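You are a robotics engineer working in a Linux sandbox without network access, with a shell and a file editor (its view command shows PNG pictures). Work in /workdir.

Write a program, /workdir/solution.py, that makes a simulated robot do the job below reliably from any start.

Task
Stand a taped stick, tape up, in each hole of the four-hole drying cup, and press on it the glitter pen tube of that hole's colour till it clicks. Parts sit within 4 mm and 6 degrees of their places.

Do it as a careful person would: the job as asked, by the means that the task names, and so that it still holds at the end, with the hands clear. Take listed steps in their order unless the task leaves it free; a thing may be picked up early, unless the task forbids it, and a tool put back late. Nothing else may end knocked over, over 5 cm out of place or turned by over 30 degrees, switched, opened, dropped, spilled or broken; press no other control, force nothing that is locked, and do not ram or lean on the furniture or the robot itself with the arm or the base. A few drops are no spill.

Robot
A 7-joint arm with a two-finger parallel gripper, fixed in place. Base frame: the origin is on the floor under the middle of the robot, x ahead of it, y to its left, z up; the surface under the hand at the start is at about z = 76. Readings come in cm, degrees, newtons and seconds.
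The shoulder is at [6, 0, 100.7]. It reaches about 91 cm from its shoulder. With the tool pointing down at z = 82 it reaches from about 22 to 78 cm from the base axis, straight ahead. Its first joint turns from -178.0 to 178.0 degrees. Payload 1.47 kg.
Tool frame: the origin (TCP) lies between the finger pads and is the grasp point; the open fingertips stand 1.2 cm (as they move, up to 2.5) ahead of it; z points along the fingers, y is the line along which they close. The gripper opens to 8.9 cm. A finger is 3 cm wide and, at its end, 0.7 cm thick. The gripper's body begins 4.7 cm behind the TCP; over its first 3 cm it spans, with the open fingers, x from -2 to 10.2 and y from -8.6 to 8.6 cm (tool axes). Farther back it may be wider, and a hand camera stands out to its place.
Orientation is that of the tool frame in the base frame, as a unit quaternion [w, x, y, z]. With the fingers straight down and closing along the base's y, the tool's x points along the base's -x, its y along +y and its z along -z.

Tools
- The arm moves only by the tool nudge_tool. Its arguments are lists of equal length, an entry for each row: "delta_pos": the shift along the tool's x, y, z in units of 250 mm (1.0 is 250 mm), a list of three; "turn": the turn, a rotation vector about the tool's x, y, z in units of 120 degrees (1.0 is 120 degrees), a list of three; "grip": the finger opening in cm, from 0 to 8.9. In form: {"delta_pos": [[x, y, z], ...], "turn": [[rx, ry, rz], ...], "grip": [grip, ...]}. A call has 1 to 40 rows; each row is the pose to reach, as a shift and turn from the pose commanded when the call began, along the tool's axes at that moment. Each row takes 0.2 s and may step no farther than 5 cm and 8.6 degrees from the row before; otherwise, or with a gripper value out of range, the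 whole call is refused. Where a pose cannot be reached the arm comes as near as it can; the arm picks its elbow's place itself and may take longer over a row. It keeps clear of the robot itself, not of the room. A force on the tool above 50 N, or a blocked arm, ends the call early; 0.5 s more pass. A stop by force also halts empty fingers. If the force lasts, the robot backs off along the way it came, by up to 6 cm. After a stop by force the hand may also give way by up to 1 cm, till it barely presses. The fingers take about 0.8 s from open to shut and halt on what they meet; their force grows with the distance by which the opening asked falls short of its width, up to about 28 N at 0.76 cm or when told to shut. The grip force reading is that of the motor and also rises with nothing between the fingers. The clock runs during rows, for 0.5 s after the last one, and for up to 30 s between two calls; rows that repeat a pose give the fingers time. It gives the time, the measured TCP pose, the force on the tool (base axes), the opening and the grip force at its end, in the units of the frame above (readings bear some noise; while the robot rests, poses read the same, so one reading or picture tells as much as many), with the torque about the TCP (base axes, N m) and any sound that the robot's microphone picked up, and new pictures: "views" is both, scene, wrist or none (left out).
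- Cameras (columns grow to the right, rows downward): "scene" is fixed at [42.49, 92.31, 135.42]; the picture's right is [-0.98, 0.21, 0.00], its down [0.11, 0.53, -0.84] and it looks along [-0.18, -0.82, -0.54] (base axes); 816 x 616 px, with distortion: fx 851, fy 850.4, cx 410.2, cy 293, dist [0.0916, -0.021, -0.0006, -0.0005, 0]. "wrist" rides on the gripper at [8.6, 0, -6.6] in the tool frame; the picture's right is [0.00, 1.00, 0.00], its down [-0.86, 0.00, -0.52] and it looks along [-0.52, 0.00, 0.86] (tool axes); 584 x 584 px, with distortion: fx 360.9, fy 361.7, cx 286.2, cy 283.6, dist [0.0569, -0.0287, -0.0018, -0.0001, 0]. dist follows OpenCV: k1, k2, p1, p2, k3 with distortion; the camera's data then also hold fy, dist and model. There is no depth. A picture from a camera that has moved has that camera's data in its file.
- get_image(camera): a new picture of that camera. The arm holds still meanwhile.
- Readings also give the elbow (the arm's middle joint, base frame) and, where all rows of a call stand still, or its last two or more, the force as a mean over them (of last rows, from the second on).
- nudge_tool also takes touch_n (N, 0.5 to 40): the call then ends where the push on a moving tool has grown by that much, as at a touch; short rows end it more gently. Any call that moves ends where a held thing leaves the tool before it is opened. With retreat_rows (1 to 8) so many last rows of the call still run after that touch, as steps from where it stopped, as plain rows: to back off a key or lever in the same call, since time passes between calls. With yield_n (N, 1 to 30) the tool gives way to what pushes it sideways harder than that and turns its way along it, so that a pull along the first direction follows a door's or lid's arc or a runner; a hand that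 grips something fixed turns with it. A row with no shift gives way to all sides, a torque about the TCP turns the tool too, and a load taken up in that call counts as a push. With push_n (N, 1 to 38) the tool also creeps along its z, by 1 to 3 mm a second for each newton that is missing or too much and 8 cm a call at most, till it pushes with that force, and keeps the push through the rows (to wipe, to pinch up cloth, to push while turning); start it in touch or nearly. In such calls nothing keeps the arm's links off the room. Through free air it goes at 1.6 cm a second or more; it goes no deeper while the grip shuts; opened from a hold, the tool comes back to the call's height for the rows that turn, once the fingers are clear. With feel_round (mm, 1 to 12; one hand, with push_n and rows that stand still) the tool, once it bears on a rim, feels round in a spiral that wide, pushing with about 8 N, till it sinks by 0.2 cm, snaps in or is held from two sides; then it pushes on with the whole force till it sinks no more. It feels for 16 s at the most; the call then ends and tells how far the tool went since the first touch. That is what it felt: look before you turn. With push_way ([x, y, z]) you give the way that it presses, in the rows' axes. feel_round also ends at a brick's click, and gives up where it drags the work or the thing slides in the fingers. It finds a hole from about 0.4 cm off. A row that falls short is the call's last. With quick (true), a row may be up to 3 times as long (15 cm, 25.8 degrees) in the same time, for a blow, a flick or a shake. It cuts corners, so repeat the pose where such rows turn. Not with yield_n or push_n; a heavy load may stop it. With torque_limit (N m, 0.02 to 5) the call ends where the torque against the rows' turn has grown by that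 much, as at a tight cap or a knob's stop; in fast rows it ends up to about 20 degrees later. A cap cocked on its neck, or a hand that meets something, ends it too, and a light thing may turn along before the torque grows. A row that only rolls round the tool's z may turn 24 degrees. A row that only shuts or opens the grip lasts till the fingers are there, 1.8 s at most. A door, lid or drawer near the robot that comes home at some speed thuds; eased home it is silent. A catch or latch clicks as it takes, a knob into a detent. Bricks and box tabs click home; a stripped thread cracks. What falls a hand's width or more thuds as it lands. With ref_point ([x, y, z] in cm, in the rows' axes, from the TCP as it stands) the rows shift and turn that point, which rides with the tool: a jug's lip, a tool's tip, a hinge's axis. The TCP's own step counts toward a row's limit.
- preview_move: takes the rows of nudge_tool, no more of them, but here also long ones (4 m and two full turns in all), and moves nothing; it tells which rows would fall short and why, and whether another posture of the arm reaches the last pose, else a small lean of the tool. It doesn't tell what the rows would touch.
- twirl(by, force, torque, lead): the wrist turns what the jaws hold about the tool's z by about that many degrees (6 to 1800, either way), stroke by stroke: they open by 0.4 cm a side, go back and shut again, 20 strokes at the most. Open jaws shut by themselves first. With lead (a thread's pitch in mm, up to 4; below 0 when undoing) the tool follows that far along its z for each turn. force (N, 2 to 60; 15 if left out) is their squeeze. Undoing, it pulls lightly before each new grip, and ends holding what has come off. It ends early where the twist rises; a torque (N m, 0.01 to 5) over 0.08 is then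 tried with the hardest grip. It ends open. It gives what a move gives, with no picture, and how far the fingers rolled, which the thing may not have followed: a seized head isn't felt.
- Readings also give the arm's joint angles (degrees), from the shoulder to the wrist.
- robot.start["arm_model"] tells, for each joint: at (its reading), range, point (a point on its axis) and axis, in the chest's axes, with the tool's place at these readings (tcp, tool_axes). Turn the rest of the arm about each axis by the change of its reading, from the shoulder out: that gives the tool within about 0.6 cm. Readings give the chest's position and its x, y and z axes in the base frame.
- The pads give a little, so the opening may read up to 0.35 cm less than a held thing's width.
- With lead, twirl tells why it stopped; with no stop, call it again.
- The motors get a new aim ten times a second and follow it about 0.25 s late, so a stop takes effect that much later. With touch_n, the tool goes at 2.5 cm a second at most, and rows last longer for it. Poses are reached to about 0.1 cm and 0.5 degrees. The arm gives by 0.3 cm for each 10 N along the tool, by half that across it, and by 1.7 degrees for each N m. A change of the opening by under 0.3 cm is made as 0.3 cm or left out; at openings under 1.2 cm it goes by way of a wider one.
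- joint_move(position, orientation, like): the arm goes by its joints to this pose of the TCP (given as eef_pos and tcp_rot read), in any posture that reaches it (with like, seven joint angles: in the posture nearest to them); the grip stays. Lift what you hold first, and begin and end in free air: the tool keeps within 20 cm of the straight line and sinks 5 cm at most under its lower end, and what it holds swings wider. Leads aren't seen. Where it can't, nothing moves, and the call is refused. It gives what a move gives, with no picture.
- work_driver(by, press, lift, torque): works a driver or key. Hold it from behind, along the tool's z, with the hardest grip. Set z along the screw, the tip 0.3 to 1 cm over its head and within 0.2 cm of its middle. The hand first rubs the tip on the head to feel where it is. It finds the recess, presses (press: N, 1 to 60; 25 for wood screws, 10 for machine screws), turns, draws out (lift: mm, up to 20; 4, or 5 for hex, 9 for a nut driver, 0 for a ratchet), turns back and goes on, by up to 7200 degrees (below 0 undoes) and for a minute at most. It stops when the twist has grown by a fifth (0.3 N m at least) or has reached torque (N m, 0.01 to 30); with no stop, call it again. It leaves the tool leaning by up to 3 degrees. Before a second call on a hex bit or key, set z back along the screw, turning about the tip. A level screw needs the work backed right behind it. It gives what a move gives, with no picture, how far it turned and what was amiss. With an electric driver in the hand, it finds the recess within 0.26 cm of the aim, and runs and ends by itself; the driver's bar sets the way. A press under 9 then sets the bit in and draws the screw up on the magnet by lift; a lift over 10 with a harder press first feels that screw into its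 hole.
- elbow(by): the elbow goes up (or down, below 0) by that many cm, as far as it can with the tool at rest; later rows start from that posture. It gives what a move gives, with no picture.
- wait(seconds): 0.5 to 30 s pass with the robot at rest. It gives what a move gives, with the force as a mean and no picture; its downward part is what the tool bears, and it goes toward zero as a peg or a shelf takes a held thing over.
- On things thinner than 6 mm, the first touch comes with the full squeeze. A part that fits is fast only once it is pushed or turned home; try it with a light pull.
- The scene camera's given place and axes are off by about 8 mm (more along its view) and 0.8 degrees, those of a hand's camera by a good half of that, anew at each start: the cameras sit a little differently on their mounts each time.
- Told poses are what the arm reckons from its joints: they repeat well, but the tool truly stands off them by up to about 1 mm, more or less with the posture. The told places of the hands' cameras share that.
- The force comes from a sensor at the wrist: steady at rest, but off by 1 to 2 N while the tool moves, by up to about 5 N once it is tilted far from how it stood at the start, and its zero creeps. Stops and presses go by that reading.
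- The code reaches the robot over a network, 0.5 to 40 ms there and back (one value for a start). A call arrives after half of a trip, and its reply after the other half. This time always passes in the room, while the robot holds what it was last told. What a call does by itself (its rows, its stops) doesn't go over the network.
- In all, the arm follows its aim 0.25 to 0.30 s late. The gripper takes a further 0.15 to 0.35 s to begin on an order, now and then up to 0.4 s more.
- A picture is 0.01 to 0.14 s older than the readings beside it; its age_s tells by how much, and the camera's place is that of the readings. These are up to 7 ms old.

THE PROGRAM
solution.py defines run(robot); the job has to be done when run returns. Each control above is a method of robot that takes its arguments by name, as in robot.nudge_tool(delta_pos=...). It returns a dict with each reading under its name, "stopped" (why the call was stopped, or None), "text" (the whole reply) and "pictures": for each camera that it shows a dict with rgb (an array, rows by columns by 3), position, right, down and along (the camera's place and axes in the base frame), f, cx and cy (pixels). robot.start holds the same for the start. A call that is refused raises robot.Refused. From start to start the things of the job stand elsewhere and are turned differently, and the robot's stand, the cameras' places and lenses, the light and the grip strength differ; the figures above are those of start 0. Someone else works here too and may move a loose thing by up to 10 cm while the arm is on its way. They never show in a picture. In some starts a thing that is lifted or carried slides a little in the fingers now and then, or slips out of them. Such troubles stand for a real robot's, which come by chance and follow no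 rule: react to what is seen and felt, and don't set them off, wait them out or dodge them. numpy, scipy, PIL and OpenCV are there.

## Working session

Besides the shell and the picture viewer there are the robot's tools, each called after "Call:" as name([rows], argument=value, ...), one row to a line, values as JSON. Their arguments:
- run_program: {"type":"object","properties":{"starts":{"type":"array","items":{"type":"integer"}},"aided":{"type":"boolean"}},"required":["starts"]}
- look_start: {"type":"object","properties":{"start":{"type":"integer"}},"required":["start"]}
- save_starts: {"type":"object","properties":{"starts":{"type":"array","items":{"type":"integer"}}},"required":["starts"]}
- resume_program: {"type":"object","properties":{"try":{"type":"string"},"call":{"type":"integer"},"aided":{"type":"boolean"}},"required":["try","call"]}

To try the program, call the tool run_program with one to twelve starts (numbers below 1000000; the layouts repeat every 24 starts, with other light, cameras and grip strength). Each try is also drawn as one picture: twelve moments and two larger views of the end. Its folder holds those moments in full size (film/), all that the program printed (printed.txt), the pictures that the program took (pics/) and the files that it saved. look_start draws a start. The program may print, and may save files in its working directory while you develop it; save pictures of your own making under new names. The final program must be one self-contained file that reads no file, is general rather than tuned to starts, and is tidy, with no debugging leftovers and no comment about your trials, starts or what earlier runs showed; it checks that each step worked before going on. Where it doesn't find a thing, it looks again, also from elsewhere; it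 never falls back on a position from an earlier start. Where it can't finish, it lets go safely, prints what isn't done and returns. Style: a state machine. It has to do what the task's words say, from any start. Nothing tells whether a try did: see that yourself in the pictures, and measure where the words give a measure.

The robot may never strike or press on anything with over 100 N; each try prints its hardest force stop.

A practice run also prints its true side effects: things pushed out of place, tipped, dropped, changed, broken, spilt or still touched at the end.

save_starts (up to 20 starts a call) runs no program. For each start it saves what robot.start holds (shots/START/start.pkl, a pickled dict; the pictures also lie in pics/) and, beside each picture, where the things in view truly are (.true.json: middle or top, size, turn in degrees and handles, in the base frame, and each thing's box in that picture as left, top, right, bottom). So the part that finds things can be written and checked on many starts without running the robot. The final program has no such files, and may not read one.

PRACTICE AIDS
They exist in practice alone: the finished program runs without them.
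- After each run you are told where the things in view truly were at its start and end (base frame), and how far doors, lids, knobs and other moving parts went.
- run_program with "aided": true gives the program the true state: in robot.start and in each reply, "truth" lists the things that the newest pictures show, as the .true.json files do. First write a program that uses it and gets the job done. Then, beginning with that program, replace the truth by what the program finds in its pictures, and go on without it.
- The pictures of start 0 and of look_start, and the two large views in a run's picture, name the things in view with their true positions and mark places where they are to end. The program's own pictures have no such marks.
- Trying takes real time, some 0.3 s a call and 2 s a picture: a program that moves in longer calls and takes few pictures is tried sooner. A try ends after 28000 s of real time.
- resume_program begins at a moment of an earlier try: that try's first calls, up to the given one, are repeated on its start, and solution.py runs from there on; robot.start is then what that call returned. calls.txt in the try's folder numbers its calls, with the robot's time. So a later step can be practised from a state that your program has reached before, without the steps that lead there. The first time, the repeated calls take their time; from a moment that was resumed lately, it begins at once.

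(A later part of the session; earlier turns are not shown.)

```bash
cd /workdir && cat src/b_vision.py
```

```text
# ---------------------------------------------------------------- pictures

class Optics:
    """What is learnt about the wrist camera: its offset on the mount, and its black and white."""

    def __init__(self):
        self.mount = np.zeros(6)
        self.black, self.white = np.zeros(3), np.full(3, 255.0)


class View:
    """One picture, with the camera's model and the pixels that the fingers do not hide."""

    def __init__(self, reply, camera, optics):
        picture = reply["pictures"][camera]
        self.rgb = cv2.GaussianBlur(picture["rgb"].astype(np.float32), (0, 0), 0.6)
        self.told_pos = np.array(picture["position"], float)
        self.told_rot = Rotation.from_matrix(
            np.column_stack([picture["right"], picture["down"], picture["along"]])).as_matrix()
        self.matrix = np.array([[picture["f"], 0, picture["cx"]],
                                [0, picture.get("fy", picture["f"]), picture["cy"]], [0, 0, 1.0]])
        self.dist = np.array(picture.get("dist", np.zeros(5)), float)
        self.apply(optics)
        self.cup = None
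        self.free = np.zeros(self.rgb.shape[:2], np.float32)
        self.free[2:-2, 2:-2] = 1
        if camera == "wrist":
            pos, rot = pose_of(reply)
            for box in corners(hand_boxes(reply["width"])[:8]):
                self.blank(pos + box @ rot.T, 9)

    def blank(self, points, border):
        hull = cv2.convexHull(self.project(points).astype(np.int32))
        cv2.fillConvexPoly(self.free, hull, 0)
        cv2.polylines(self.free, [hull], True, 0, border)

    def allow_for(self, rods, cup):
        """From now on leave out the pixels on some rods, and the points behind the cup."""
        self.cup = cup
        for rod in rods:
            self.blank(outline(self, rod)[0], 5)

    def place(self, mount):
        self.pos = self.told_pos + self.told_rot @ mount[:3]
        self.rot = self.told_rot @ turn(mount[3:], 1.0)

    def apply(self, optics):
        """Colours become (red against cyan, yellow against blue, lightness), with the lid as white."""
        self.place(optics.mount)
        r, g, b = np.moveaxis(100 * (self.rgb - optics.black) / (optics.white - optics.black), -1, 0)
        self.colour = np.dstack([r - (g + b) / 2, 0.866 * (g - b), (r + g + b) / 3]).astype(np.float32)

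    def project(self, points):
        c = (points - self.pos) @ self.rot
        x, y = np.moveaxis(np.clip(c[..., :2] / np.maximum(c[..., 2:], 1e-3), -1.5, 1.5), -1, 0)
        k1, k2, p1, p2, k3 = self.dist
        r2 = x * x + y * y
        gain = 1 + r2 * (k1 + r2 * (k2 + r2 * k3))
        bent = np.stack([x * gain + 2 * p1 * x * y + p2 * (r2 + 2 * x * x),
                         y * gain + 2 * p2 * x * y + p1 * (r2 + 2 * y * y)], -1)
        return bent * self.matrix.diagonal()[:2] + self.matrix[:2, 2]

    def on_plane(self, pixels, z):
        xy = cv2.undistortPoints(pixels.reshape(-1, 1, 2), self.matrix, self.dist).reshape(-1, 2)
        rays = np.c_[xy, np.ones(len(xy))] @ self.rot.T
        return self.pos + rays * (z - self.pos[2]) / rays[:, 2:]

    def sees(self, pixels):
        return sample(self.free, pixels) > 0.99

    def locate(self, points):
        """The pixels of points in space, and whether nothing known hides them."""
        pixels = self.project(points)
        if self.cup is None:
            return pixels, self.sees(pixels)
        sight = self.pos - points
        under_lid = (LID - points[..., 2]) / sight[..., 2]
        nearest = ((self.cup - points) * sight)[..., :2].sum(-1) / ((sight[..., :2] ** 2).sum(-1) + 1e-6)
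        passing = points + np.minimum(np.maximum(nearest, 0), under_lid)[..., None] * sight
        return pixels, self.sees(pixels) & ((under_lid < 0) | (flat_distance(passing, self.cup) > CUP_RADIUS))


def pose_of(reply):
    w, x, y, z = reply["tcp_rot"]
    return np.array(reply["eef_pos"], float), Rotation.from_quat([x, y, z, w]).as_matrix()


def sample(image, pixels):
    flat = pixels.reshape(-1, 2).astype(np.float32)
    width = 512 if len(flat) > 512 else max(len(flat), 1)
    padded = np.concatenate([flat, np.zeros((width - len(flat) % width, 2), np.float32)])
    values = cv2.remap(image, padded.reshape(-1, width, 2), None, cv2.INTER_LINEAR,
                       borderMode=cv2.BORDER_REPLICATE)
    return values.reshape(-1, *image.shape[2:])[:len(flat)].reshape(pixels.shape[:-1] + image.shape[2:])


def tint(colour, hue, spread, chroma):
    """0 to 1: how clearly a colour lies within a spread of a hue."""
    near = np.clip((spread - np.abs(wrap(bearing(colour) - hue))) / 8 + 0.5, 0, 1)
    return near * np.clip(np.hypot(colour[..., 0], colour[..., 1]) / chroma - 0.5, 0, 1)


def colour_at(views, points):
    """The median colour of some points, over the views that show them."""
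    colours = np.concatenate([sample(view.colour, pixels)[seen] for view in views for pixels, seen in [view.locate(points)]])
    return np.median(colours, 0) if len(colours) else np.zeros(3)


def plan_view(views, points):
    """The colours of a level grid, as a median over views, which leaves out what stands above it."""
    layers = np.sort([np.where(view.sees(pixels)[..., None], sample(view.colour, pixels), np.inf)
                      for view in views for pixels in [view.project(points)]], 0)
    count = np.isfinite(layers).sum(0, keepdims=True)
    middle = sum(np.take_along_axis(layers, np.maximum(k, 0), 0)[0] for k in ((count - 1) // 2, count // 2)) / 2
    return np.where(count[0] > 0, middle, 0)


def support(masks, points):
    """The mean of (view, mask) pairs at points in space; low where few views show a point."""
    total = count = 0
    for view, mask in masks:
        pixels, seen = view.locate(points)
        total, count = total + seen * sample(mask, pixels), count + seen
    return total / np.maximum(count, 2.8)


def peaks(score, points, count, apart):
    """Indices of the best scores that lie apart from each other."""
    score, found = score.copy(), []
    for _ in range(count):
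        found.append(np.unravel_index(score.argmax(), score.shape))
        score[flat_distance(points, points[found[-1]]) < apart] = -np.inf
    return found


# ---------------------------------------------------------------- finding the cup

def holes_of(cup, circle=HOLE_CIRCLE):
    """The four holes of a cup (x, y, yaw)."""
    return level(cup, LID) + circle * heading(cup[2] + 90.0 * np.arange(4))


def cup_candidates(view, centre, half):
    """Places where a white disc with four darker rings shows, the likeliest first."""
    step, yaws = 0.3, np.arange(0, 90, 10.0)
    points, patch = grid(centre, half, step, LID), grid((0, 0), 5.4, step, LID)
    pixels, whiteness = view.project(points), view.rgb.min(2)
    plan = np.where(view.sees(pixels), sample(whiteness, pixels), np.percentile(whiteness, 10))
    scores = []
    for yaw in yaws:
        model = (flat_distance(patch, np.zeros(2)) < CUP_RADIUS).astype(np.float32)
        model[flat_distance(patch[:, :, None], holes_of((0, 0, yaw))).min(-1) < RING_RADIUS] = -0.5
        scores.append(cv2.matchTemplate(plan.astype(np.float32), cv2.GaussianBlur(model, (0, 0), 0.7),
                                        cv2.TM_CCOEFF_NORMED))
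    scores, rim = np.array(scores), len(patch) // 2
    points, best = points[rim:-rim, rim:-rim], scores.max(0)
    return [np.array([*points[i][:2], yaws[scores[:, i[0], i[1]].argmax()]])
            for i in peaks(best, points, 3, 4.0) if best[i] > 0.4]


def ring_edges(view, holes, reach):
    """Pixels on the outer edges of the rings, and the ring that each belongs to."""
    spokes, radii = heading(np.arange(0, 360, 7.5)), RING_RADIUS + np.arange(-reach - 0.1, reach + 0.101, 0.025)
    pixels = view.project(holes[:, None, None] + spokes[:, None] * radii[:, None])
    whiteness = sample(view.rgb, pixels).min(-1)
    rise = whiteness[..., 8:] - whiteness[..., :-8]
    peak = rise.max(-1)
    weight = np.maximum(rise - peak[..., None] / 2, 0)
    weight *= np.abs(np.arange(rise.shape[-1]) - rise.argmax(-1)[..., None]) < 8
    radius = weight @ radii[4:-4] / np.maximum(weight.sum(-1), 1e-6)
    good = view.sees(pixels).all(-1) & (peak > np.maximum(np.percentile(peak, 85, 1, keepdims=True) / 2, 12))
    return np.nonzero(good)[0], view.project((holes[:, None] + spokes * radius[..., None])[good])


CupFit = namedtuple("CupFit", "cup edges share")


def fit_cup(view, cup, stiffness=(0.02, 0.02, 0.005, 2.0, 1.0)):
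    """Fit the rings near a guess. The share is that of all ring edges which were seen and agree."""
    guess = x = np.array([*cup, HOLE_CIRCLE, RING_RADIUS])
    for reach in (0.45, 0.3, 0.2):
        edges = ring, pixels = ring_edges(view, holes_of(x, x[3]), reach)
        if len(ring) < 12:
            return CupFit(cup, edges, 0.0)
        points = view.on_plane(pixels, LID)
        fit = least_squares(
            lambda x: np.r_[flat_distance(points, holes_of(x, x[3])[ring]) - x[4], (x - guess) * stiffness],
            x, loss="cauchy", f_scale=0.04, x_scale=[1, 1, 20, 1, 1])
        x = fit.x
    return CupFit(x[:3], edges, (np.abs(fit.fun[:-5]) < 0.08).sum() / 192)


def detect_cup(view, centre, half):
    loose = (0, 0, 0, 0.1, 0.1)
    fits = [fit_cup(view, cup, loose) for cup in cup_candidates(view, centre, half)]
    return max(fits, key=lambda fit: fit.share, default=CupFit(None, None, 0.0))


def ring_order(views, cup):
    """For each colour of RING_HUES, the number of the hole that has it."""
    rim = heading(np.arange(0, 360, 15.0))
    hues = np.array([bearing(colour_at(views, hole + rim)) for hole in holes_of(cup)])
    cost = wrap(np.array(list(RING_HUES.values()))[:, None] - hues) ** 2
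    return dict(zip(RING_HUES, linear_sum_assignment(cost)[1]))


def calibrate(views, fits):
    """The camera's offset on its mount and the cup's pose that explain all views, and the worst misfit."""
    def misfits(x):
        for view, fit in zip(views, fits):
            view.place(x[:6])
            ring, pixels = fit.edges
            ring = (ring + int(round((fit.cup[2] - fits[0].cup[2]) / 90))) % 4
            yield flat_distance(view.on_plane(pixels, LID + x[9]), holes_of(x[6:9])[ring]) - x[10]

    x = least_squares(lambda x: np.concatenate([0.3 * x[:6], 2.0 * x[9:10], *misfits(x)]),
                      np.r_[np.zeros(6), fits[0].cup, 0, RING_RADIUS],
                      loss="soft_l1", f_scale=0.05, x_scale=[1] * 8 + [20, 1, 1]).x
    return x[:6], x[6:9], max(np.median(np.abs(errors)) for errors in misfits(x))


# ---------------------------------------------------------------- finding sticks and tubes

def find_blocks(views, centre, z):
    """Wooden rectangles of the blocks' size on a darker ground, the likeliest first."""
    step, yaws = 0.3, np.arange(0, 180, 3.0)
    points, patch = grid(centre, 48, step, z), grid((0, 0), 10.8, step, 0)
    wood = np.clip(plan_view(views, points) @ heading(WOOD_HUE) / 25, 0, 1).astype(np.float32)
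    scores = []
    for yaw in yaws:
        outside = (np.abs(patch @ heading(yaw + np.array([0, 90.0])).T) - BLOCK_HALF).max(-1)
        cover = np.clip(0.5 - outside / step, 0, 1)
        inner, outer = cover * (outside > -2), (1 - cover) * (outside < 1.2)
        scores.append(cv2.filter2D(wood, -1, (inner / inner.sum() - outer / outer.sum()).astype(np.float32)))
    scores = np.array(scores)
    best = scores.max(0)
    return [Block(points[i], yaws[scores[:, i[0], i[1]].argmax()])
            for i in peaks(best, points, 3, 9.0) if best[i] > 0.4]


def outline(view, rod):
    """Points round a rod's silhouette, their distances from its tip, and their normals in the picture."""
    kind, sight = rod.kind, unit(rod.middle - view.pos)
    side = unit(np.cross(rod.axis, sight))
    lengthwise = np.cross(sight, side)                      # toward the top, as the camera sees it
    across = np.cross(side, rod.axis) * np.sign(np.cross(side, rod.axis) @ lengthwise)
    arc = heading(np.linspace(0, 180, 13))[:, :2]
    rim, rim_normals = arc @ np.array([side, across]), arc @ np.array([side, lengthwise])
    along = np.linspace(0, kind.length - ROUNDING, 58)[1:-1]
    spine = rod.tip + along[:, None] * rod.axis
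    flank = np.where(along > kind.length - TAPE_LENGTH, kind.radius, kind.tip_radius)[:, None] * side
    crown = rod.top - ROUNDING * rod.axis + (kind.radius - ROUNDING) * rim + ROUNDING * rim_normals
    points = np.r_[spine + flank, crown, (spine - flank)[::-1], rod.tip - kind.tip_radius * rim]
    pixels = view.project(points)
    normals = unit((np.roll(pixels, -1, 0) - np.roll(pixels, 1, 0))[:, ::-1] * [1, -1])
    normals *= np.sign((normals * (pixels - pixels.mean(0))).sum())
    return points, np.r_[along, np.full(13, kind.length), along[::-1], np.zeros(13)], normals


def contrast(view, pixels, others, half_at):
    jump = np.linalg.norm(sample(view.rgb, pixels) - sample(view.rgb, others), axis=-1)
    return jump / (jump + half_at)


def edge_strength(view, pixels, normals, half_at):
    return contrast(view, pixels + 1.3 * normals, pixels - 1.3 * normals, half_at)


def best_shift(score, reach):
    """The level shift, up to a reach, that scores best; a long one has to score better."""
    best = np.zeros(3)
    for half, step in ((reach, 0.06), (0.06, 0.015)):
        shifts = grid(best, half, step, 0).reshape(-1, 3)
        best = shifts[(score(shifts) - 0.15 * (shifts ** 2).sum(1)).argmax()]
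    return best


def fit_standing(views, rod, reach):
    """Shift an upright rod so that the outline of its upper part lies on edges."""
    parts = []
    for view in views:
        points, along, normals = outline(view, rod)
        used = (along > rod.kind.length - TAPE_LENGTH) & view.sees(view.project(points))
        if used.sum() >= 10:
            parts.append((view, points[used], normals[used], np.where(along[used] == rod.kind.length, 2.0, 1.0)))
    if not parts:
        return rod
    return rod.moved(best_shift(lambda shifts: np.mean(
        [np.average(edge_strength(view, view.project(points + shifts[:, None]), normals, 30), 1, weights)
         for view, points, normals, weights in parts], 0), reach))


def hue_of(views, rod):
    return bearing(colour_at(views, rod.top - np.linspace(0, 2.5, 8)[:, None] * rod.axis))


def stands_out(views, rod):
    """0 to 1: how clearly the top of a rod shows, in most views, as a stripe of its own colour."""
    spine = rod.top - np.linspace(0.4, 5.0 if rod.kind is TUBE else TAPE_LENGTH - 0.3, 20)[:, None] * rod.axis
    scores = []
    for view in views:
        pixels, seen = view.locate(spine)
        edge = view.project(spine + rod.kind.radius * unit(np.cross(rod.axis, rod.top - view.pos))) - pixels
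        inside = np.mean([sample(view.colour, pixels + share * edge) for share in (-0.5, 0, 0.5)], 0)
        jump = np.min([np.linalg.norm(inside - sample(view.colour, pixels + side * (edge + 2 * unit(edge))), axis=-1)
                       for side in (1, -1)], 0)
        if seen.sum() >= 8:
            scores.append((jump / (jump + 8) * tint(inside, rod.hue, 25, 8))[seen].mean())
    return np.median(scores) if scores else 0.0


def seen_standing(views, rod, reach):
    """The rod where it stands within a reach of its expected place, or None."""
    rod = fit_standing(views, rod, reach)
    trace("standing", rod.top, stands_out(views, rod), hue_of(views, rod), rod.hue)
    return rod if stands_out(views, rod) > (0.3 if len(views) == 1 else 0.5) else None


def find_stock(views, kind, centre):
    """The block that holds the most parts of a kind, and those parts; the block is None if none shows."""
    stocks = [(None, [])]
    for block in find_blocks(views, centre, kind.block_top):
        rods = [fit_standing(views, Rod(kind, level(block.centre + slot * heading(block.yaw), kind.stock_top)), 0.6)
                for slot in SLOTS]
        rods = [Rod(kind, rod.top, hue=hue_of(views, rod)) for rod in rods]
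        rods = [rod for rod in rods if (abs(wrap(rod.hue - TAPE_HUE)) < 22) == (kind is STICK)]
        trace("slots", kind.name, block.centre, np.array([stands_out(views, rod) for rod in rods]))
        stocks.append((block, [rod for rod in rods if stands_out(views, rod) > 0.6]))
    return max(stocks, key=lambda stock: len(stock[1]))


def name_colours(tubes, hues):
    """Give the tubes their colours; hues holds the colours to look for and the hue to expect of each."""
    gaps = np.abs(wrap(np.array(list(hues.values()))[:, None] - [tube.hue for tube in tubes]))
    return [Rod(TUBE, tubes[k].top, UP, list(hues)[i], tubes[k].hue)
            for i, k in zip(*linear_sum_assignment(gaps ** 2)) if gaps[i, k] < 28]


def find_held_tip(views, rod, pivot, sideways):
    """A point in line of sight with a held rod's tip: there the views share an edge with a plain ground beyond."""
    last = views[-1]
    points, along, normals = outline(last, rod)
    used = along < 3.0
    normals, end = normals[used], along[used] == 0
    shifts = np.array(list(product(np.arange(-3.5, 3.5, 0.04), np.arange(-0.6, 0.61, 0.03))))
    shifts = shifts @ np.array([np.cross(sideways, rod.axis), sideways])
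    pixels = last.project(points[used] + shifts[:, None] * (1 - along[used, None] / np.linalg.norm(pivot - rod.tip)))
    arc, outward = pixels[:, end], normals[end]
    arc_edge = np.min([edge_strength(view, arc, outward, 10) for view in views], 0).mean(1)
    flank_edge = np.min([edge_strength(view, pixels[:, ~end], normals[~end], 20) for view in views], 0).mean(1)
    clutter = np.min([np.max([contrast(view, arc + 2 * outward, arc + far * outward, 10) for far in (5, 9)], 0).mean(1)
                      for view in views], 0)
    score = arc_edge + 0.4 * flank_edge - clutter
    k = (score - np.minimum(0.2 * (shifts ** 2).sum(1), 0.08 + 0.03 * np.linalg.norm(shifts, axis=1))).argmax()
    trace("tip", shifts[k] @ np.array([np.cross(sideways, rod.axis), sideways]).T, score[k])
    return rod.tip + shifts[k] * (score[k] > 0.3 and last.locate(rod.tip + shifts[k])[1])


def fit_held(views, rod, pos, rot):
    """A held rod as it now sits in the fingers, from views that differ only in their background.

    A tip that shows out of place has either slid down, and then the top has left its place too,
    or swung about the pinch.
    """
    camera, spare = views[-1].pos, (rod.top - pos - 1.2 * rot[:, 2]) @ rod.axis
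    pivot, slid = rod.top - spare * rod.axis, False
    top_shows = min((sample(tone(view), view.project(rod.points()[-2:])) @ heading(rod.hue)).mean() for view in views) > 0.24
    for _ in range(2):
        tip = find_held_tip(views, rod, pivot, rot[:, 1])
        slide, stretch = np.linalg.lstsq(np.c_[rod.axis, tip - camera], rod.tip - camera, rcond=None)[0]
        slid = abs(slide) < 1.6 if slid else 1.6 < slide < spare + 2.2 and not top_shows
        trace("slide", slide, top_shows)
        if slid:
            tip = camera + stretch * (tip - camera)
        rod = rod.at(tip + rod.kind.length * unit(pivot - tip), pivot - tip)
    return rod


# ---------------------------------------------------------------- finding a part that has fallen

def looks_like(colour, rod):
    """0 to 1: whether colours could belong to this part."""
    if rod.kind is TUBE:
        return tint(colour, rod.hue, 22, 8)
    chroma, light = np.hypot(colour[..., 0], colour[..., 1]), colour[..., 2]
    white = np.clip((light - 28) / 10, 0, 1) * np.clip((0.45 * light - chroma) / 6, 0, 1)
    return np.maximum(white, tint(colour, TAPE_HUE, 25, 15))


def tone(view):
    """The colours of a view in a form that shade and exposure hardly change."""
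    light = np.maximum(view.colour[..., 2:] + 10, 5)
    return np.dstack([view.colour[..., :2] / light, 0.12 * np.log(light)])


def find_fallen(before, views, rod, centre):
    """The rod, lying any way, where its colour shows in the views but did not before; and a score."""
    near = np.ones((5, 5), np.uint8)
    masks = [(view, looks_like(view.colour, rod).astype(np.float32)) for view in views]
    tones = [(tone(view), cv2.erode(tone(old), near), cv2.dilate(tone(old), near)) for view, old in zip(views, before)]

    def evidence(points):
        total = count = 0
        for (view, mask), old, (now, low, high) in zip(masks, before, tones):
            (pixels, seen), (old_pixels, seen_before) = view.locate(points), old.locate(points)
            seen, colour = seen & seen_before, sample(now, pixels)
            change = np.linalg.norm(colour - np.clip(colour, sample(low, old_pixels), sample(high, old_pixels)), axis=-1)
            total, count = total + seen * sample(mask, pixels) * np.clip(change / 0.06 - 0.6, 0, 1), count + seen
        return total / np.maximum(count, 2.8)

    length, floor = rod.kind.length, TABLE + rod.kind.tip_radius
    ground = grid(centre, 42, 0.4, 0).reshape(-1, 3)
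    ground = ground[flat_distance(ground, SHOULDER) > 32]
    layers = (ground + z * UP for z in np.arange(floor, LID + 15, 0.6))
    cloud = np.concatenate([layer[support(masks, layer) > 0.5] for layer in layers])
    cloud = cloud[evidence(cloud) > 0.4] if len(cloud) else cloud
    if len(cloud) < 5:
        return rod, 0.0
    a, b = cloud[np.random.default_rng(0).integers(len(cloud), size=(2, 60000))]
    usable = np.argsort(np.abs(np.linalg.norm(b - a, axis=1) - 0.7 * length) // 3, kind="stable")[:2000]
    count = int(2 * length)
    lines = ((a + b) / 2)[usable, None] + unit(b - a)[usable, None] * np.linspace(-length, length, 2 * count + 1)[:, None]
    aside = 1.6 * heading(bearing(b - a) + 90)[usable, None]
    narrow = evidence(lines) - np.minimum(evidence(lines + aside), evidence(lines - aside))
    sums = np.cumsum(np.where(lines[..., 2] > TABLE - 0.3, narrow, -1), 1)
    borne = np.minimum(lines[:, count:, 2], lines[:, 1:1 - count, 2]) < STICK.block_top + 2
    borne |= flat_distance((lines[:, count:] + lines[:, :-count]) / 2, centre) < CUP_RADIUS + 2
    score = borne * (sums[:, count:] - sums[:, :-count]) / count
    line, start = np.unravel_index(score.argmax(), score.shape)
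    ends = sorted([lines[line, start + 1], lines[line, start + count]], key=lambda end: end[2])
    return rod.through(*ends), score.max()


def fit_rod(views, rod, reach):
    """Move a rod freely in space till its outline lies on edges and its inside has its colour."""
    likeness = [looks_like(view.colour, rod).astype(np.float32) for view in views]

    def score(tip_shifts, top_shifts):
        total = count = 0
        for view, like in zip(views, likeness):
            points, along, normals = outline(view, rod)
            share = along[:, None] / rod.kind.length
            used = view.locate(points)[1]
            pixels = view.project((points + tip_shifts[:, None] * (1 - share) + top_shifts[:, None] * share)[:, used])
            inside = sample(like, pixels - 2.0 * normals[used])
            total += (edge_strength(view, pixels, normals[used], 30) * (0.3 + 0.7 * inside)).sum(1)
            count += used.sum()
        return total / max(count, 1)

    best = 0.0
    for half in (reach, reach / 2, reach / 4, reach / 8, reach / 16):
        across = grid((0, 0), half, half / 5, 0).reshape(-1, 3) @ rod.axes.T
        slide, still = np.linspace(-2 * half, 2 * half, 41)[:, None] * rod.axis, np.zeros_like(across)
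        for tip_shifts, top_shifts in ((across, across), (across, still), (still, across), (across, -across), (slide, slide)):
            scores = score(tip_shifts, top_shifts)
            k, best = scores.argmax(), scores.max()
            rod = rod.through(rod.tip + tip_shifts[k], rod.top + top_shifts[k])
    return rod, best


def top_first(views, rod):
    """The rod with its ends named rightly: a stick's top is taped, and a tube's tip shows a dark bore."""
    turned = rod.reversed()
    if rod.kind is STICK:
        tape = [(view, tint(view.colour, TAPE_HUE, 25, 15).astype(np.float32)) for view in views]
        return max(rod, turned, key=lambda way: support(tape, way.points()[-4:-1]).sum())
    if abs(rod.axis[2]) > 0.4:
        return max(rod, turned, key=lambda way: way.axis[2])
    return max(rod, turned, key=lambda way: bore_score(views, way))


def bore_score(views, rod):
    """How clearly a dark spot shows in the face of a tube's tip, in the view that faces it best."""
    view = max(views, key=lambda view: unit(rod.tip - view.pos) @ rod.axis)
    strength = view.colour @ heading(rod.hue)
    strength = (strength / np.median(sample(strength, view.project(rod.points()[2:8])))).astype(np.float32)
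    ring = heading(np.arange(0, 360, 22.5)) @ rod.axes.T
    centres = rod.tip + grid((0, 0), 0.3, 0.03, 0).reshape(-1, 3)[:, ::-1] @ rod.axes.T
    rim, bore = (sample(strength, view.project(centres[:, None] + radius * ring)) for radius in (0.52, 0.2))
    trace("bore", unit(rod.tip - view.pos) @ rod.axis, (rim.mean(1) - bore.mean(1)).max())
    return (rim.mean(1) - bore.mean(1)).max()


def bare_places(views, rod, centre):
    """The rod laid flat in each place where the dark table is bare all round it, the nearest first."""
    dark = [(view, ((view.colour[..., 2] < 42) & (flat_distance(view.colour, UP) < 10)).astype(np.float32)) for view in views]
    middles = grid(centre, 30, 2.5, TABLE).reshape(-1, 3)
    patch = np.array(list(product(np.linspace(-1, 1, 15) * (rod.kind.length / 2 + 1.5), np.linspace(-3, 3, 5), [0])))
    places = [rod.at(middle + rod.kind.tip_radius * UP + rod.kind.length / 2 * heading(azimuth), heading(azimuth))
              for azimuth in np.arange(0, 360, 20.0)
              for middle in middles[support(dark, middles[:, None] + patch @ turn(UP, azimuth).T).min(1) > 0.6]]
    return sorted(places, key=lambda place: flat_distance(place.top, rod.top) + flat_distance(place.tip, rod.tip))
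```

```bash
cd /workdir && cat src/c_arm.py src/d_scene.py
```

```text
# ---------------------------------------------------------------- the arm

class Arm:
    """Straight moves in the base frame. It keeps the commanded pose and the part that it holds."""

    def __init__(self, robot):
        self.robot, self.reply, self.optics = robot, robot.start, Optics()
        self.pos, self.rot = pose_of(self.reply)
        self.grip = min(self.reply["width"], WIDE_OPEN)
        self.held = None        # a Rod in the tool frame

    @property
    def measured(self):
        return pose_of(self.reply)[0]

    @property
    def push(self):
        """How hard the tool presses down."""
        return self.reply["contact_force"][2]

    def heard(self, *sounds):
        lines = [line for line in self.reply["text"].splitlines() if line.startswith("heard")]
        return any(sound in line for line in lines for sound in sounds)

    def held_now(self):
        """The held part in the base frame."""
        return self.held.moved(self.measured, self.rot)

    def hold(self, rod):
        """Note a part, given in the base frame, as held."""
        self.held = rod.seen_from(self.measured, self.rot)

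    def rows(self, poses):
        return {"delta_pos": [(self.rot.T @ (p - self.pos) / 25).tolist() for p, _ in poses],
                "turn": [(Rotation.from_matrix(self.rot.T @ r).as_rotvec(degrees=True) / 120).tolist()
                         for _, r in poses],
                "grip": [float(self.grip)] * len(poses)}

    def move(self, pos=None, rot=None, grip=None, step=None, rest=0, via=(), **options):
        """Go straight to a pose, then rest for some rows. Tells whether nothing stopped the move."""
        goal = (self.pos if pos is None else pos, self.rot if rot is None else rot)
        self.grip = self.grip if grip is None else grip
        step, turn_step = (step or 2.5, 5.0) if self.held else (step or 4.0, 7.0)
        poses = path([(self.pos, self.rot), *via, goal], step, turn_step) + [goal] * rest
        options.setdefault("views", "none")
        for first in range(0, len(poses), 36):
            batch = poses[first:first + 36]
            self.reply = self.robot.nudge_tool(**self.rows(batch), **options)
            self.settle(batch)
            if self.reply["stopped"]:
                return False
        return True

    def settle(self, poses):
        """Take over the pose that a call ended in, and notice a part that has slipped out."""
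        pos, rot = pose_of(self.reply)
        self.pos, self.rot = poses[-1]
        if self.reply["stopped"]:
            self.pos, self.rot = pos, min(poses, key=lambda pose: np.linalg.norm(pose[0] - pos))[1]
        elif np.linalg.norm(self.reply["contact_force"]) < 4 and np.linalg.norm(pos - self.pos) > 0.3:
            self.pos = pos
        if Rotation.from_matrix(rot.T @ self.rot).magnitude() > np.radians(1.2):
            self.rot = rot
        if self.held and (self.reply["width"] < 0.3 or "left the tool" in (self.reply["stopped"] or "")):
            self.held = None
            raise Trouble("the part slipped out of the fingers")

    def reach(self, pos, rot=None, **options):
        """A move through free air, which has to arrive."""
        if not self.move(pos, rot, **options) or np.linalg.norm(self.measured - pos) > 1.5:
            raise Trouble("the hand did not get to its place")

    def follow(self, poses):
        """Go through poses in free air, unless the hand is at the last one already."""
        pos, rot = poses[-1]
        if np.linalg.norm(pos - self.pos) > 0.05 or not np.allclose(rot, self.rot, atol=0.005):
            self.reach(pos, rot, via=poses[1:-1])

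    def rise(self, z):
        self.follow(column(self.pos, self.rot, max(z, self.pos[2])))

    def lift_elbow(self):
        if self.reply["elbow"][2] < LOWEST_ELBOW + 8:
            self.reply = self.robot.elbow(by=20)

    def untangle(self):
        """Where the joints have wound up, go high above the things and back to the usual posture."""
        joints, azimuth = np.array(self.reply["joint angles"]), azimuth_of(self.pos)
        if abs(joints[0] - azimuth) < 80 and np.abs(joints[[2, 4]]).max() < 100 and abs(joints[6]) < 165:
            return
        z = max(self.pos[2], OVERHEAD + (20 if self.held else 7))
        pos, rot = level(SHOULDER + 42 * heading(azimuth), z), frame(azimuth)
        self.move(pos, rot, via=column(self.pos, self.rot, z)[1:])
        if self.pos[2] > z - 4:
            trace("untangle", joints)
            self.reply = self.robot.joint_move(
                position=pos.tolist(), orientation=np.roll(Rotation.from_matrix(rot).as_quat(), 1).tolist(),
                like=[float(azimuth), *USUAL_JOINTS])
            self.settle([(pos, rot)])
            trace("untangled", self.reply["joint angles"], self.reply["eef_pos"], self.reply["stopped"])

    def look(self):
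        self.move(rest=2, views="wrist")
        return View(self.reply, "wrist", self.optics)

    def let_go(self):
        """Open the fingers just enough to free what is between them."""
        self.held = None
        self.move(grip=self.reply["width"] + 1.2)


# ---------------------------------------------------------------- what stands where, and where the hand fits

class Scene:
    def __init__(self):
        self.cup, self.hole_number = None, {}
        self.hues = dict(RING_HUES)     # of the tubes
        self.blocks = {}                # kind -> Block
        self.loose = []                 # parts that are not in the cup yet
        self.placed = set()             # tasks that are done

    def hole(self, colour):
        return holes_of(self.cup)[self.hole_number[colour]]

    def home(self, task):
        """A part as it stands when its task is done."""
        kind, colour = task
        top = level(self.hole(colour), kind.mouth - kind.depth + kind.length)
        return Rod(STICK, top) if kind is STICK else Rod(TUBE, top, UP, colour, self.hues[colour])

    def rods(self):
        return self.loose + [self.home(task) for task in self.placed]

    def missing(self):
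        """A likeness of each part whose place is not known."""
        known = [rod.colour for rod in self.rods()]
        sticks = [self.home(task) for task in TASKS if task.kind is STICK][known.count(None):]
        return sticks + [self.home(task) for task in TASKS if task.kind is TUBE and task.colour not in known]

    def ground(self, point):
        """The height of the table, block or lid under a point."""
        if flat_distance(point, self.cup) < CUP_RADIUS:
            return LID
        for block in self.blocks.values():
            if (np.abs(heading(block.yaw + np.array([0, 90.0])) @ (point - block.centre)) < BLOCK_HALF).all():
                return block.centre[2]
        return TABLE

    def settled(self, rod):
        """A fallen rod with each end that is about on the ground put right on it."""
        ends = [(end, self.ground(end) + rod.kind.tip_radius) for end in (rod.tip, rod.top)]
        return rod.through(*[level(end, z) if abs(end[2] - z) < 0.55 else end for end, z in ends])

    def obstacles(self, spare):
        """Balls (x, y, z, radius) that fill out everything on the table but one part."""
        clouds = [(rod.points(), rod.kind.radius) for rod in self.rods() if rod is not spare]
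        if self.cup is not None:
            ring, centre = heading(np.arange(0, 360, 12.0)), level(self.cup, 0)
            clouds += [(centre + z * UP + (CUP_RADIUS - 0.5) * ring, 0.5) for z in np.arange(LID - 0.5, TABLE, -0.9)]
            clouds += [(centre + (LID - 0.5) * UP + radius * ring, 0.5) for radius in (1.0, 2.6)]
        for kind, block in self.blocks.items():
            axes = heading(block.yaw + np.array([0, 90.0]))
            spots = np.array(list(product(np.linspace(-1, 1, 17), np.linspace(-1, 1, 7)))) * (BLOCK_HALF - 0.4)
            clouds.append((block.centre - 0.5 * UP + spots @ axes, 0.5))
            if kind is TUBE:
                clouds += [(block.centre + SLOTS[:, None] * axes[0] + z * UP, 0.4) for z in (1.2, PEG_HEIGHT - 0.4)]
        return np.concatenate([np.c_[cloud, np.full(len(cloud), r)] for cloud, r in clouds] + [np.zeros((1, 4))])

    def clearance(self, poses, width, held=None, spare=None):
        """The least gap that the hand, the forearm and a held part leave to the table and the things."""
        balls, boxes = self.obstacles(spare), hand_boxes(width)
        extremes = np.concatenate([corners(boxes).reshape(-1, 3)] + ([held.points()] if held else []))
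        least = np.inf
        for pos, rot in poses:
            local = (balls[:, :3] - pos) @ rot
            beyond = np.maximum(boxes[:, None, 0] - local, local - boxes[:, None, 1])
            gaps = (np.linalg.norm(np.maximum(beyond, 0), axis=-1) + np.minimum(beyond.max(-1), 0)).min(0)
            wrist = pos - WRIST_BACK * rot[:, 2]
            elbow = level((wrist + SHOULDER) / 2, max(wrist[2], LOWEST_ELBOW))
            gaps = np.minimum(gaps, distance_to_line(balls[:, :3], wrist, elbow) - FOREARM_RADIUS)
            if held:
                gaps = np.minimum(gaps, distance_to_line(local, held.tip, held.top) - held.kind.radius)
            least = min(least, (gaps - balls[:, 3]).min(), (extremes @ rot[2]).min() + pos[2] - TABLE)
        return least

    def room(self, poses, width, held=None, spare=None):
        """The clearance up to what is ample; below zero where a pose is out of reach."""
        lowest = min((corners(hand_boxes(width)) @ rot[2]).min() + pos[2] - TABLE for pos, rot in poses)
        if lowest < 0 or not all(in_reach(*pose) for pose in poses):
            return -1.0
        return min(self.clearance(poses, width, held, spare), 0.6)

    def plan_top_grasp(self, rod, task, width):
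        """The hold and the azimuth with which to take a standing part to its place, or None."""
        def room(hold, azimuth):
            looks = [(rod.top - back * heading(azimuth) + above * UP, frame(azimuth)) for back, above in PICK_LOOKS]
            return self.room(looks + [rod.grasp(hold, azimuth)], width, spare=rod)

        out = azimuth_of(rod.top)
        for hold, least in TOP_HOLDS.items():
            azimuth = out + max(np.arange(-135, 136, 15.0), key=lambda swing: room(hold, out + swing) - abs(swing) / 600)
            trace("room", hold.down, room(hold, azimuth), azimuth - out)
            if room(hold, azimuth) > least and self.plan_delivery(rod.seen_from(*rod.grasp(hold, azimuth)), task, rod, least):
                return hold, azimuth
        return None

    def side_grasp(self, rod, hold, width, spare):
        """The tool's pose for a hold on a fallen part, if the hand has room for it."""
        def merit(roll):
            pos, rot = rod.grasp(hold, roll)
            poses = [(pos - back * rot[:, 2], rot) for back in (0.45, 2.0, 4.0, SIDE_APPROACH)]
            return self.room(poses, width, spare=spare) - min(abs(roll), 50) / 200

        rolls = (0, 4, 8, 15, 30, 45) + ((70, 100, 130, 160) if abs(rod.axis[2]) > 0.4 else ())
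        roll = max((sign * roll for roll in rolls for sign in (1, -1)), key=merit)
        return rod.grasp(hold, roll) if merit(roll) > 0.2 else None

    def plan_side_grasp(self, rod, task):
        """A way to take a fallen part so that it can go straight into its place, or None."""
        width = 2 * rod.kind.radius + 1.1
        depths = ((50, 0.5), (75, 1.0), (90, 1.2), (90, 1.7), (90, shallowest(rod.kind, 90)))
        for down, (lean, ahead) in product((1.6, 4.6, 3.0, 6.0, 7.5, 9.0), depths):
            pose = self.side_grasp(rod, Hold(lean, ahead, down), width, rod)
            if pose and self.plan_delivery(rod.seen_from(*pose), task, rod):
                trace("side grasp", lean, ahead, down)
                return Grasp(*pose, width, rod)
        return None

    def plan_fetch(self, rod, places):
        """A way to take a fallen part anyhow, so as to lay it in one of some places; or None.

        Where the hand cannot stand square to the part, the closing fingers turn it by a skew.
        """
        kind = rod.kind
        downs = kind.length / 2 + np.array([0, 1, -1, 2, -2, 2.7, -2.7]) * kind.length / 5.6
        for skew, lean, down, way in product((0, 17, -17, 32, -32), (90, 115, 130, 142), downs, (1, -1)):
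            width = (2 * kind.radius + 2 * PAD_HALF * np.sin(np.radians(abs(skew)))) / np.cos(np.radians(skew)) + 1.1
            swung = (rod if way > 0 else rod.reversed()).swung(skew, down)
            pose = self.side_grasp(swung, Hold(lean, shallowest(kind, lean), down), width, rod)
            if pose and (skew == 0 or self.gap_round(swung, rod) > 0):
                grasp = Grasp(*pose, width, swung if way > 0 else swung.reversed())
                if self.plan_lay_down(grasp, places, rod):
                    trace("fetch", skew, lean, down, way)
                    return grasp
        return None

    def plan_lay_down(self, grasp, places, spare):
        """The tool's pose that lays a grasped part in the first of some places that suits, or None."""
        for place in places:
            change = place.axes @ grasp.rod.axes.T
            pos, rot = place.top + change @ (grasp.pos - grasp.rod.top), change @ grasp.rot
            poses = [(pos + rise * UP, rot) for rise in (1, 4, 8)]
            if abs(twist(pos, rot)) < 150 and self.room(poses, grasp.width, spare=spare) > 0.5:
                return pos, rot
        return None

    def handy_places(self, places, spare):
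        """The first few of some places for a lying part from which it is easy to take."""
        easy = Hold(90, shallowest(spare.kind, 90), 1.6)
        return list(islice((place for place in places if self.side_grasp(place, easy, 5.0, spare)), 40))

    def gap_round(self, rod, spare):
        balls = self.obstacles(spare)
        return (distance_to_line(balls[:, :3], rod.tip, rod.top) - balls[:, 3]).min() - rod.kind.radius

    def plan_delivery(self, held, task, spare=None, least=0.1, favoured=0.0):
        """How to bring a held part to its place with some room, or None."""
        if not 0 < lean_of(held) < 100:
            return None
        hole, centre, kind = self.hole(task.colour), level(self.cup, LID), task.kind
        sides = [bearing(block.centre - centre) for block in [self.blocks.get(kind)] if block] + [bearing(hole - centre)]
        lowest = max(kind.mouth - kind.depth, LID + 2.4 - kind.length + held.top @ held.axis)
        width = 2 * kind.radius + 1.2

        def room(swing, side, height):
            rot = frame(azimuth_of(hole) + swing, lean_of(held))
            stops = [(level(spot, height) + off * heading(side) - rot @ held.tip, rot)
                     for spot, off in ((centre, CUP_LOOKS[-1]), (hole, LAST_LEG), (hole, 0))]
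            coming = path(stops, 1.6, 5.0)
            going = [(level(hole, z) - rot @ held.tip, rot) for z in np.linspace(height, lowest, 4)]
            return min(self.room(coming, width, held, spare), self.room(going, width, spare=spare))

        for height in np.linspace(safe_height(held), TUBE.mouth + 1.7, 3):
            swing, side = max(product(np.arange(-120, 121, 15.0), sides), key=lambda way: (
                room(*way, height) - abs(way[0] - favoured) / 600 - 0.1 * (way[1] != sides[0])))
            trace("delivery", swing, sides.index(side), height - TUBE.mouth, room(swing, side, height))
            if room(swing, side, height) > least:
                return Delivery(azimuth_of(hole) + swing, side, height, lowest)
        return None


def shallowest(kind, lean):
    """How far ahead of the TCP a part lies when the fingertips all but touch what it rests on."""
    s, c = np.sin(np.radians(lean)), np.cos(np.radians(lean))
    return FINGERTIP + (PAD_HALF * abs(c) - kind.tip_radius + 0.1) / s


def lean_of(held):
    """The tool's lean at which a held part stands upright."""
    return np.degrees(np.arctan2(held.axis[0], -held.axis[2]))


def safe_height(held):
    """Where a held part's tip stays over the sticks in the cup, even if the part slides down in the fingers."""
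    return TUBE.mouth + np.clip(held.top @ held.axis + 3.0, 2.2, 5.5)
```

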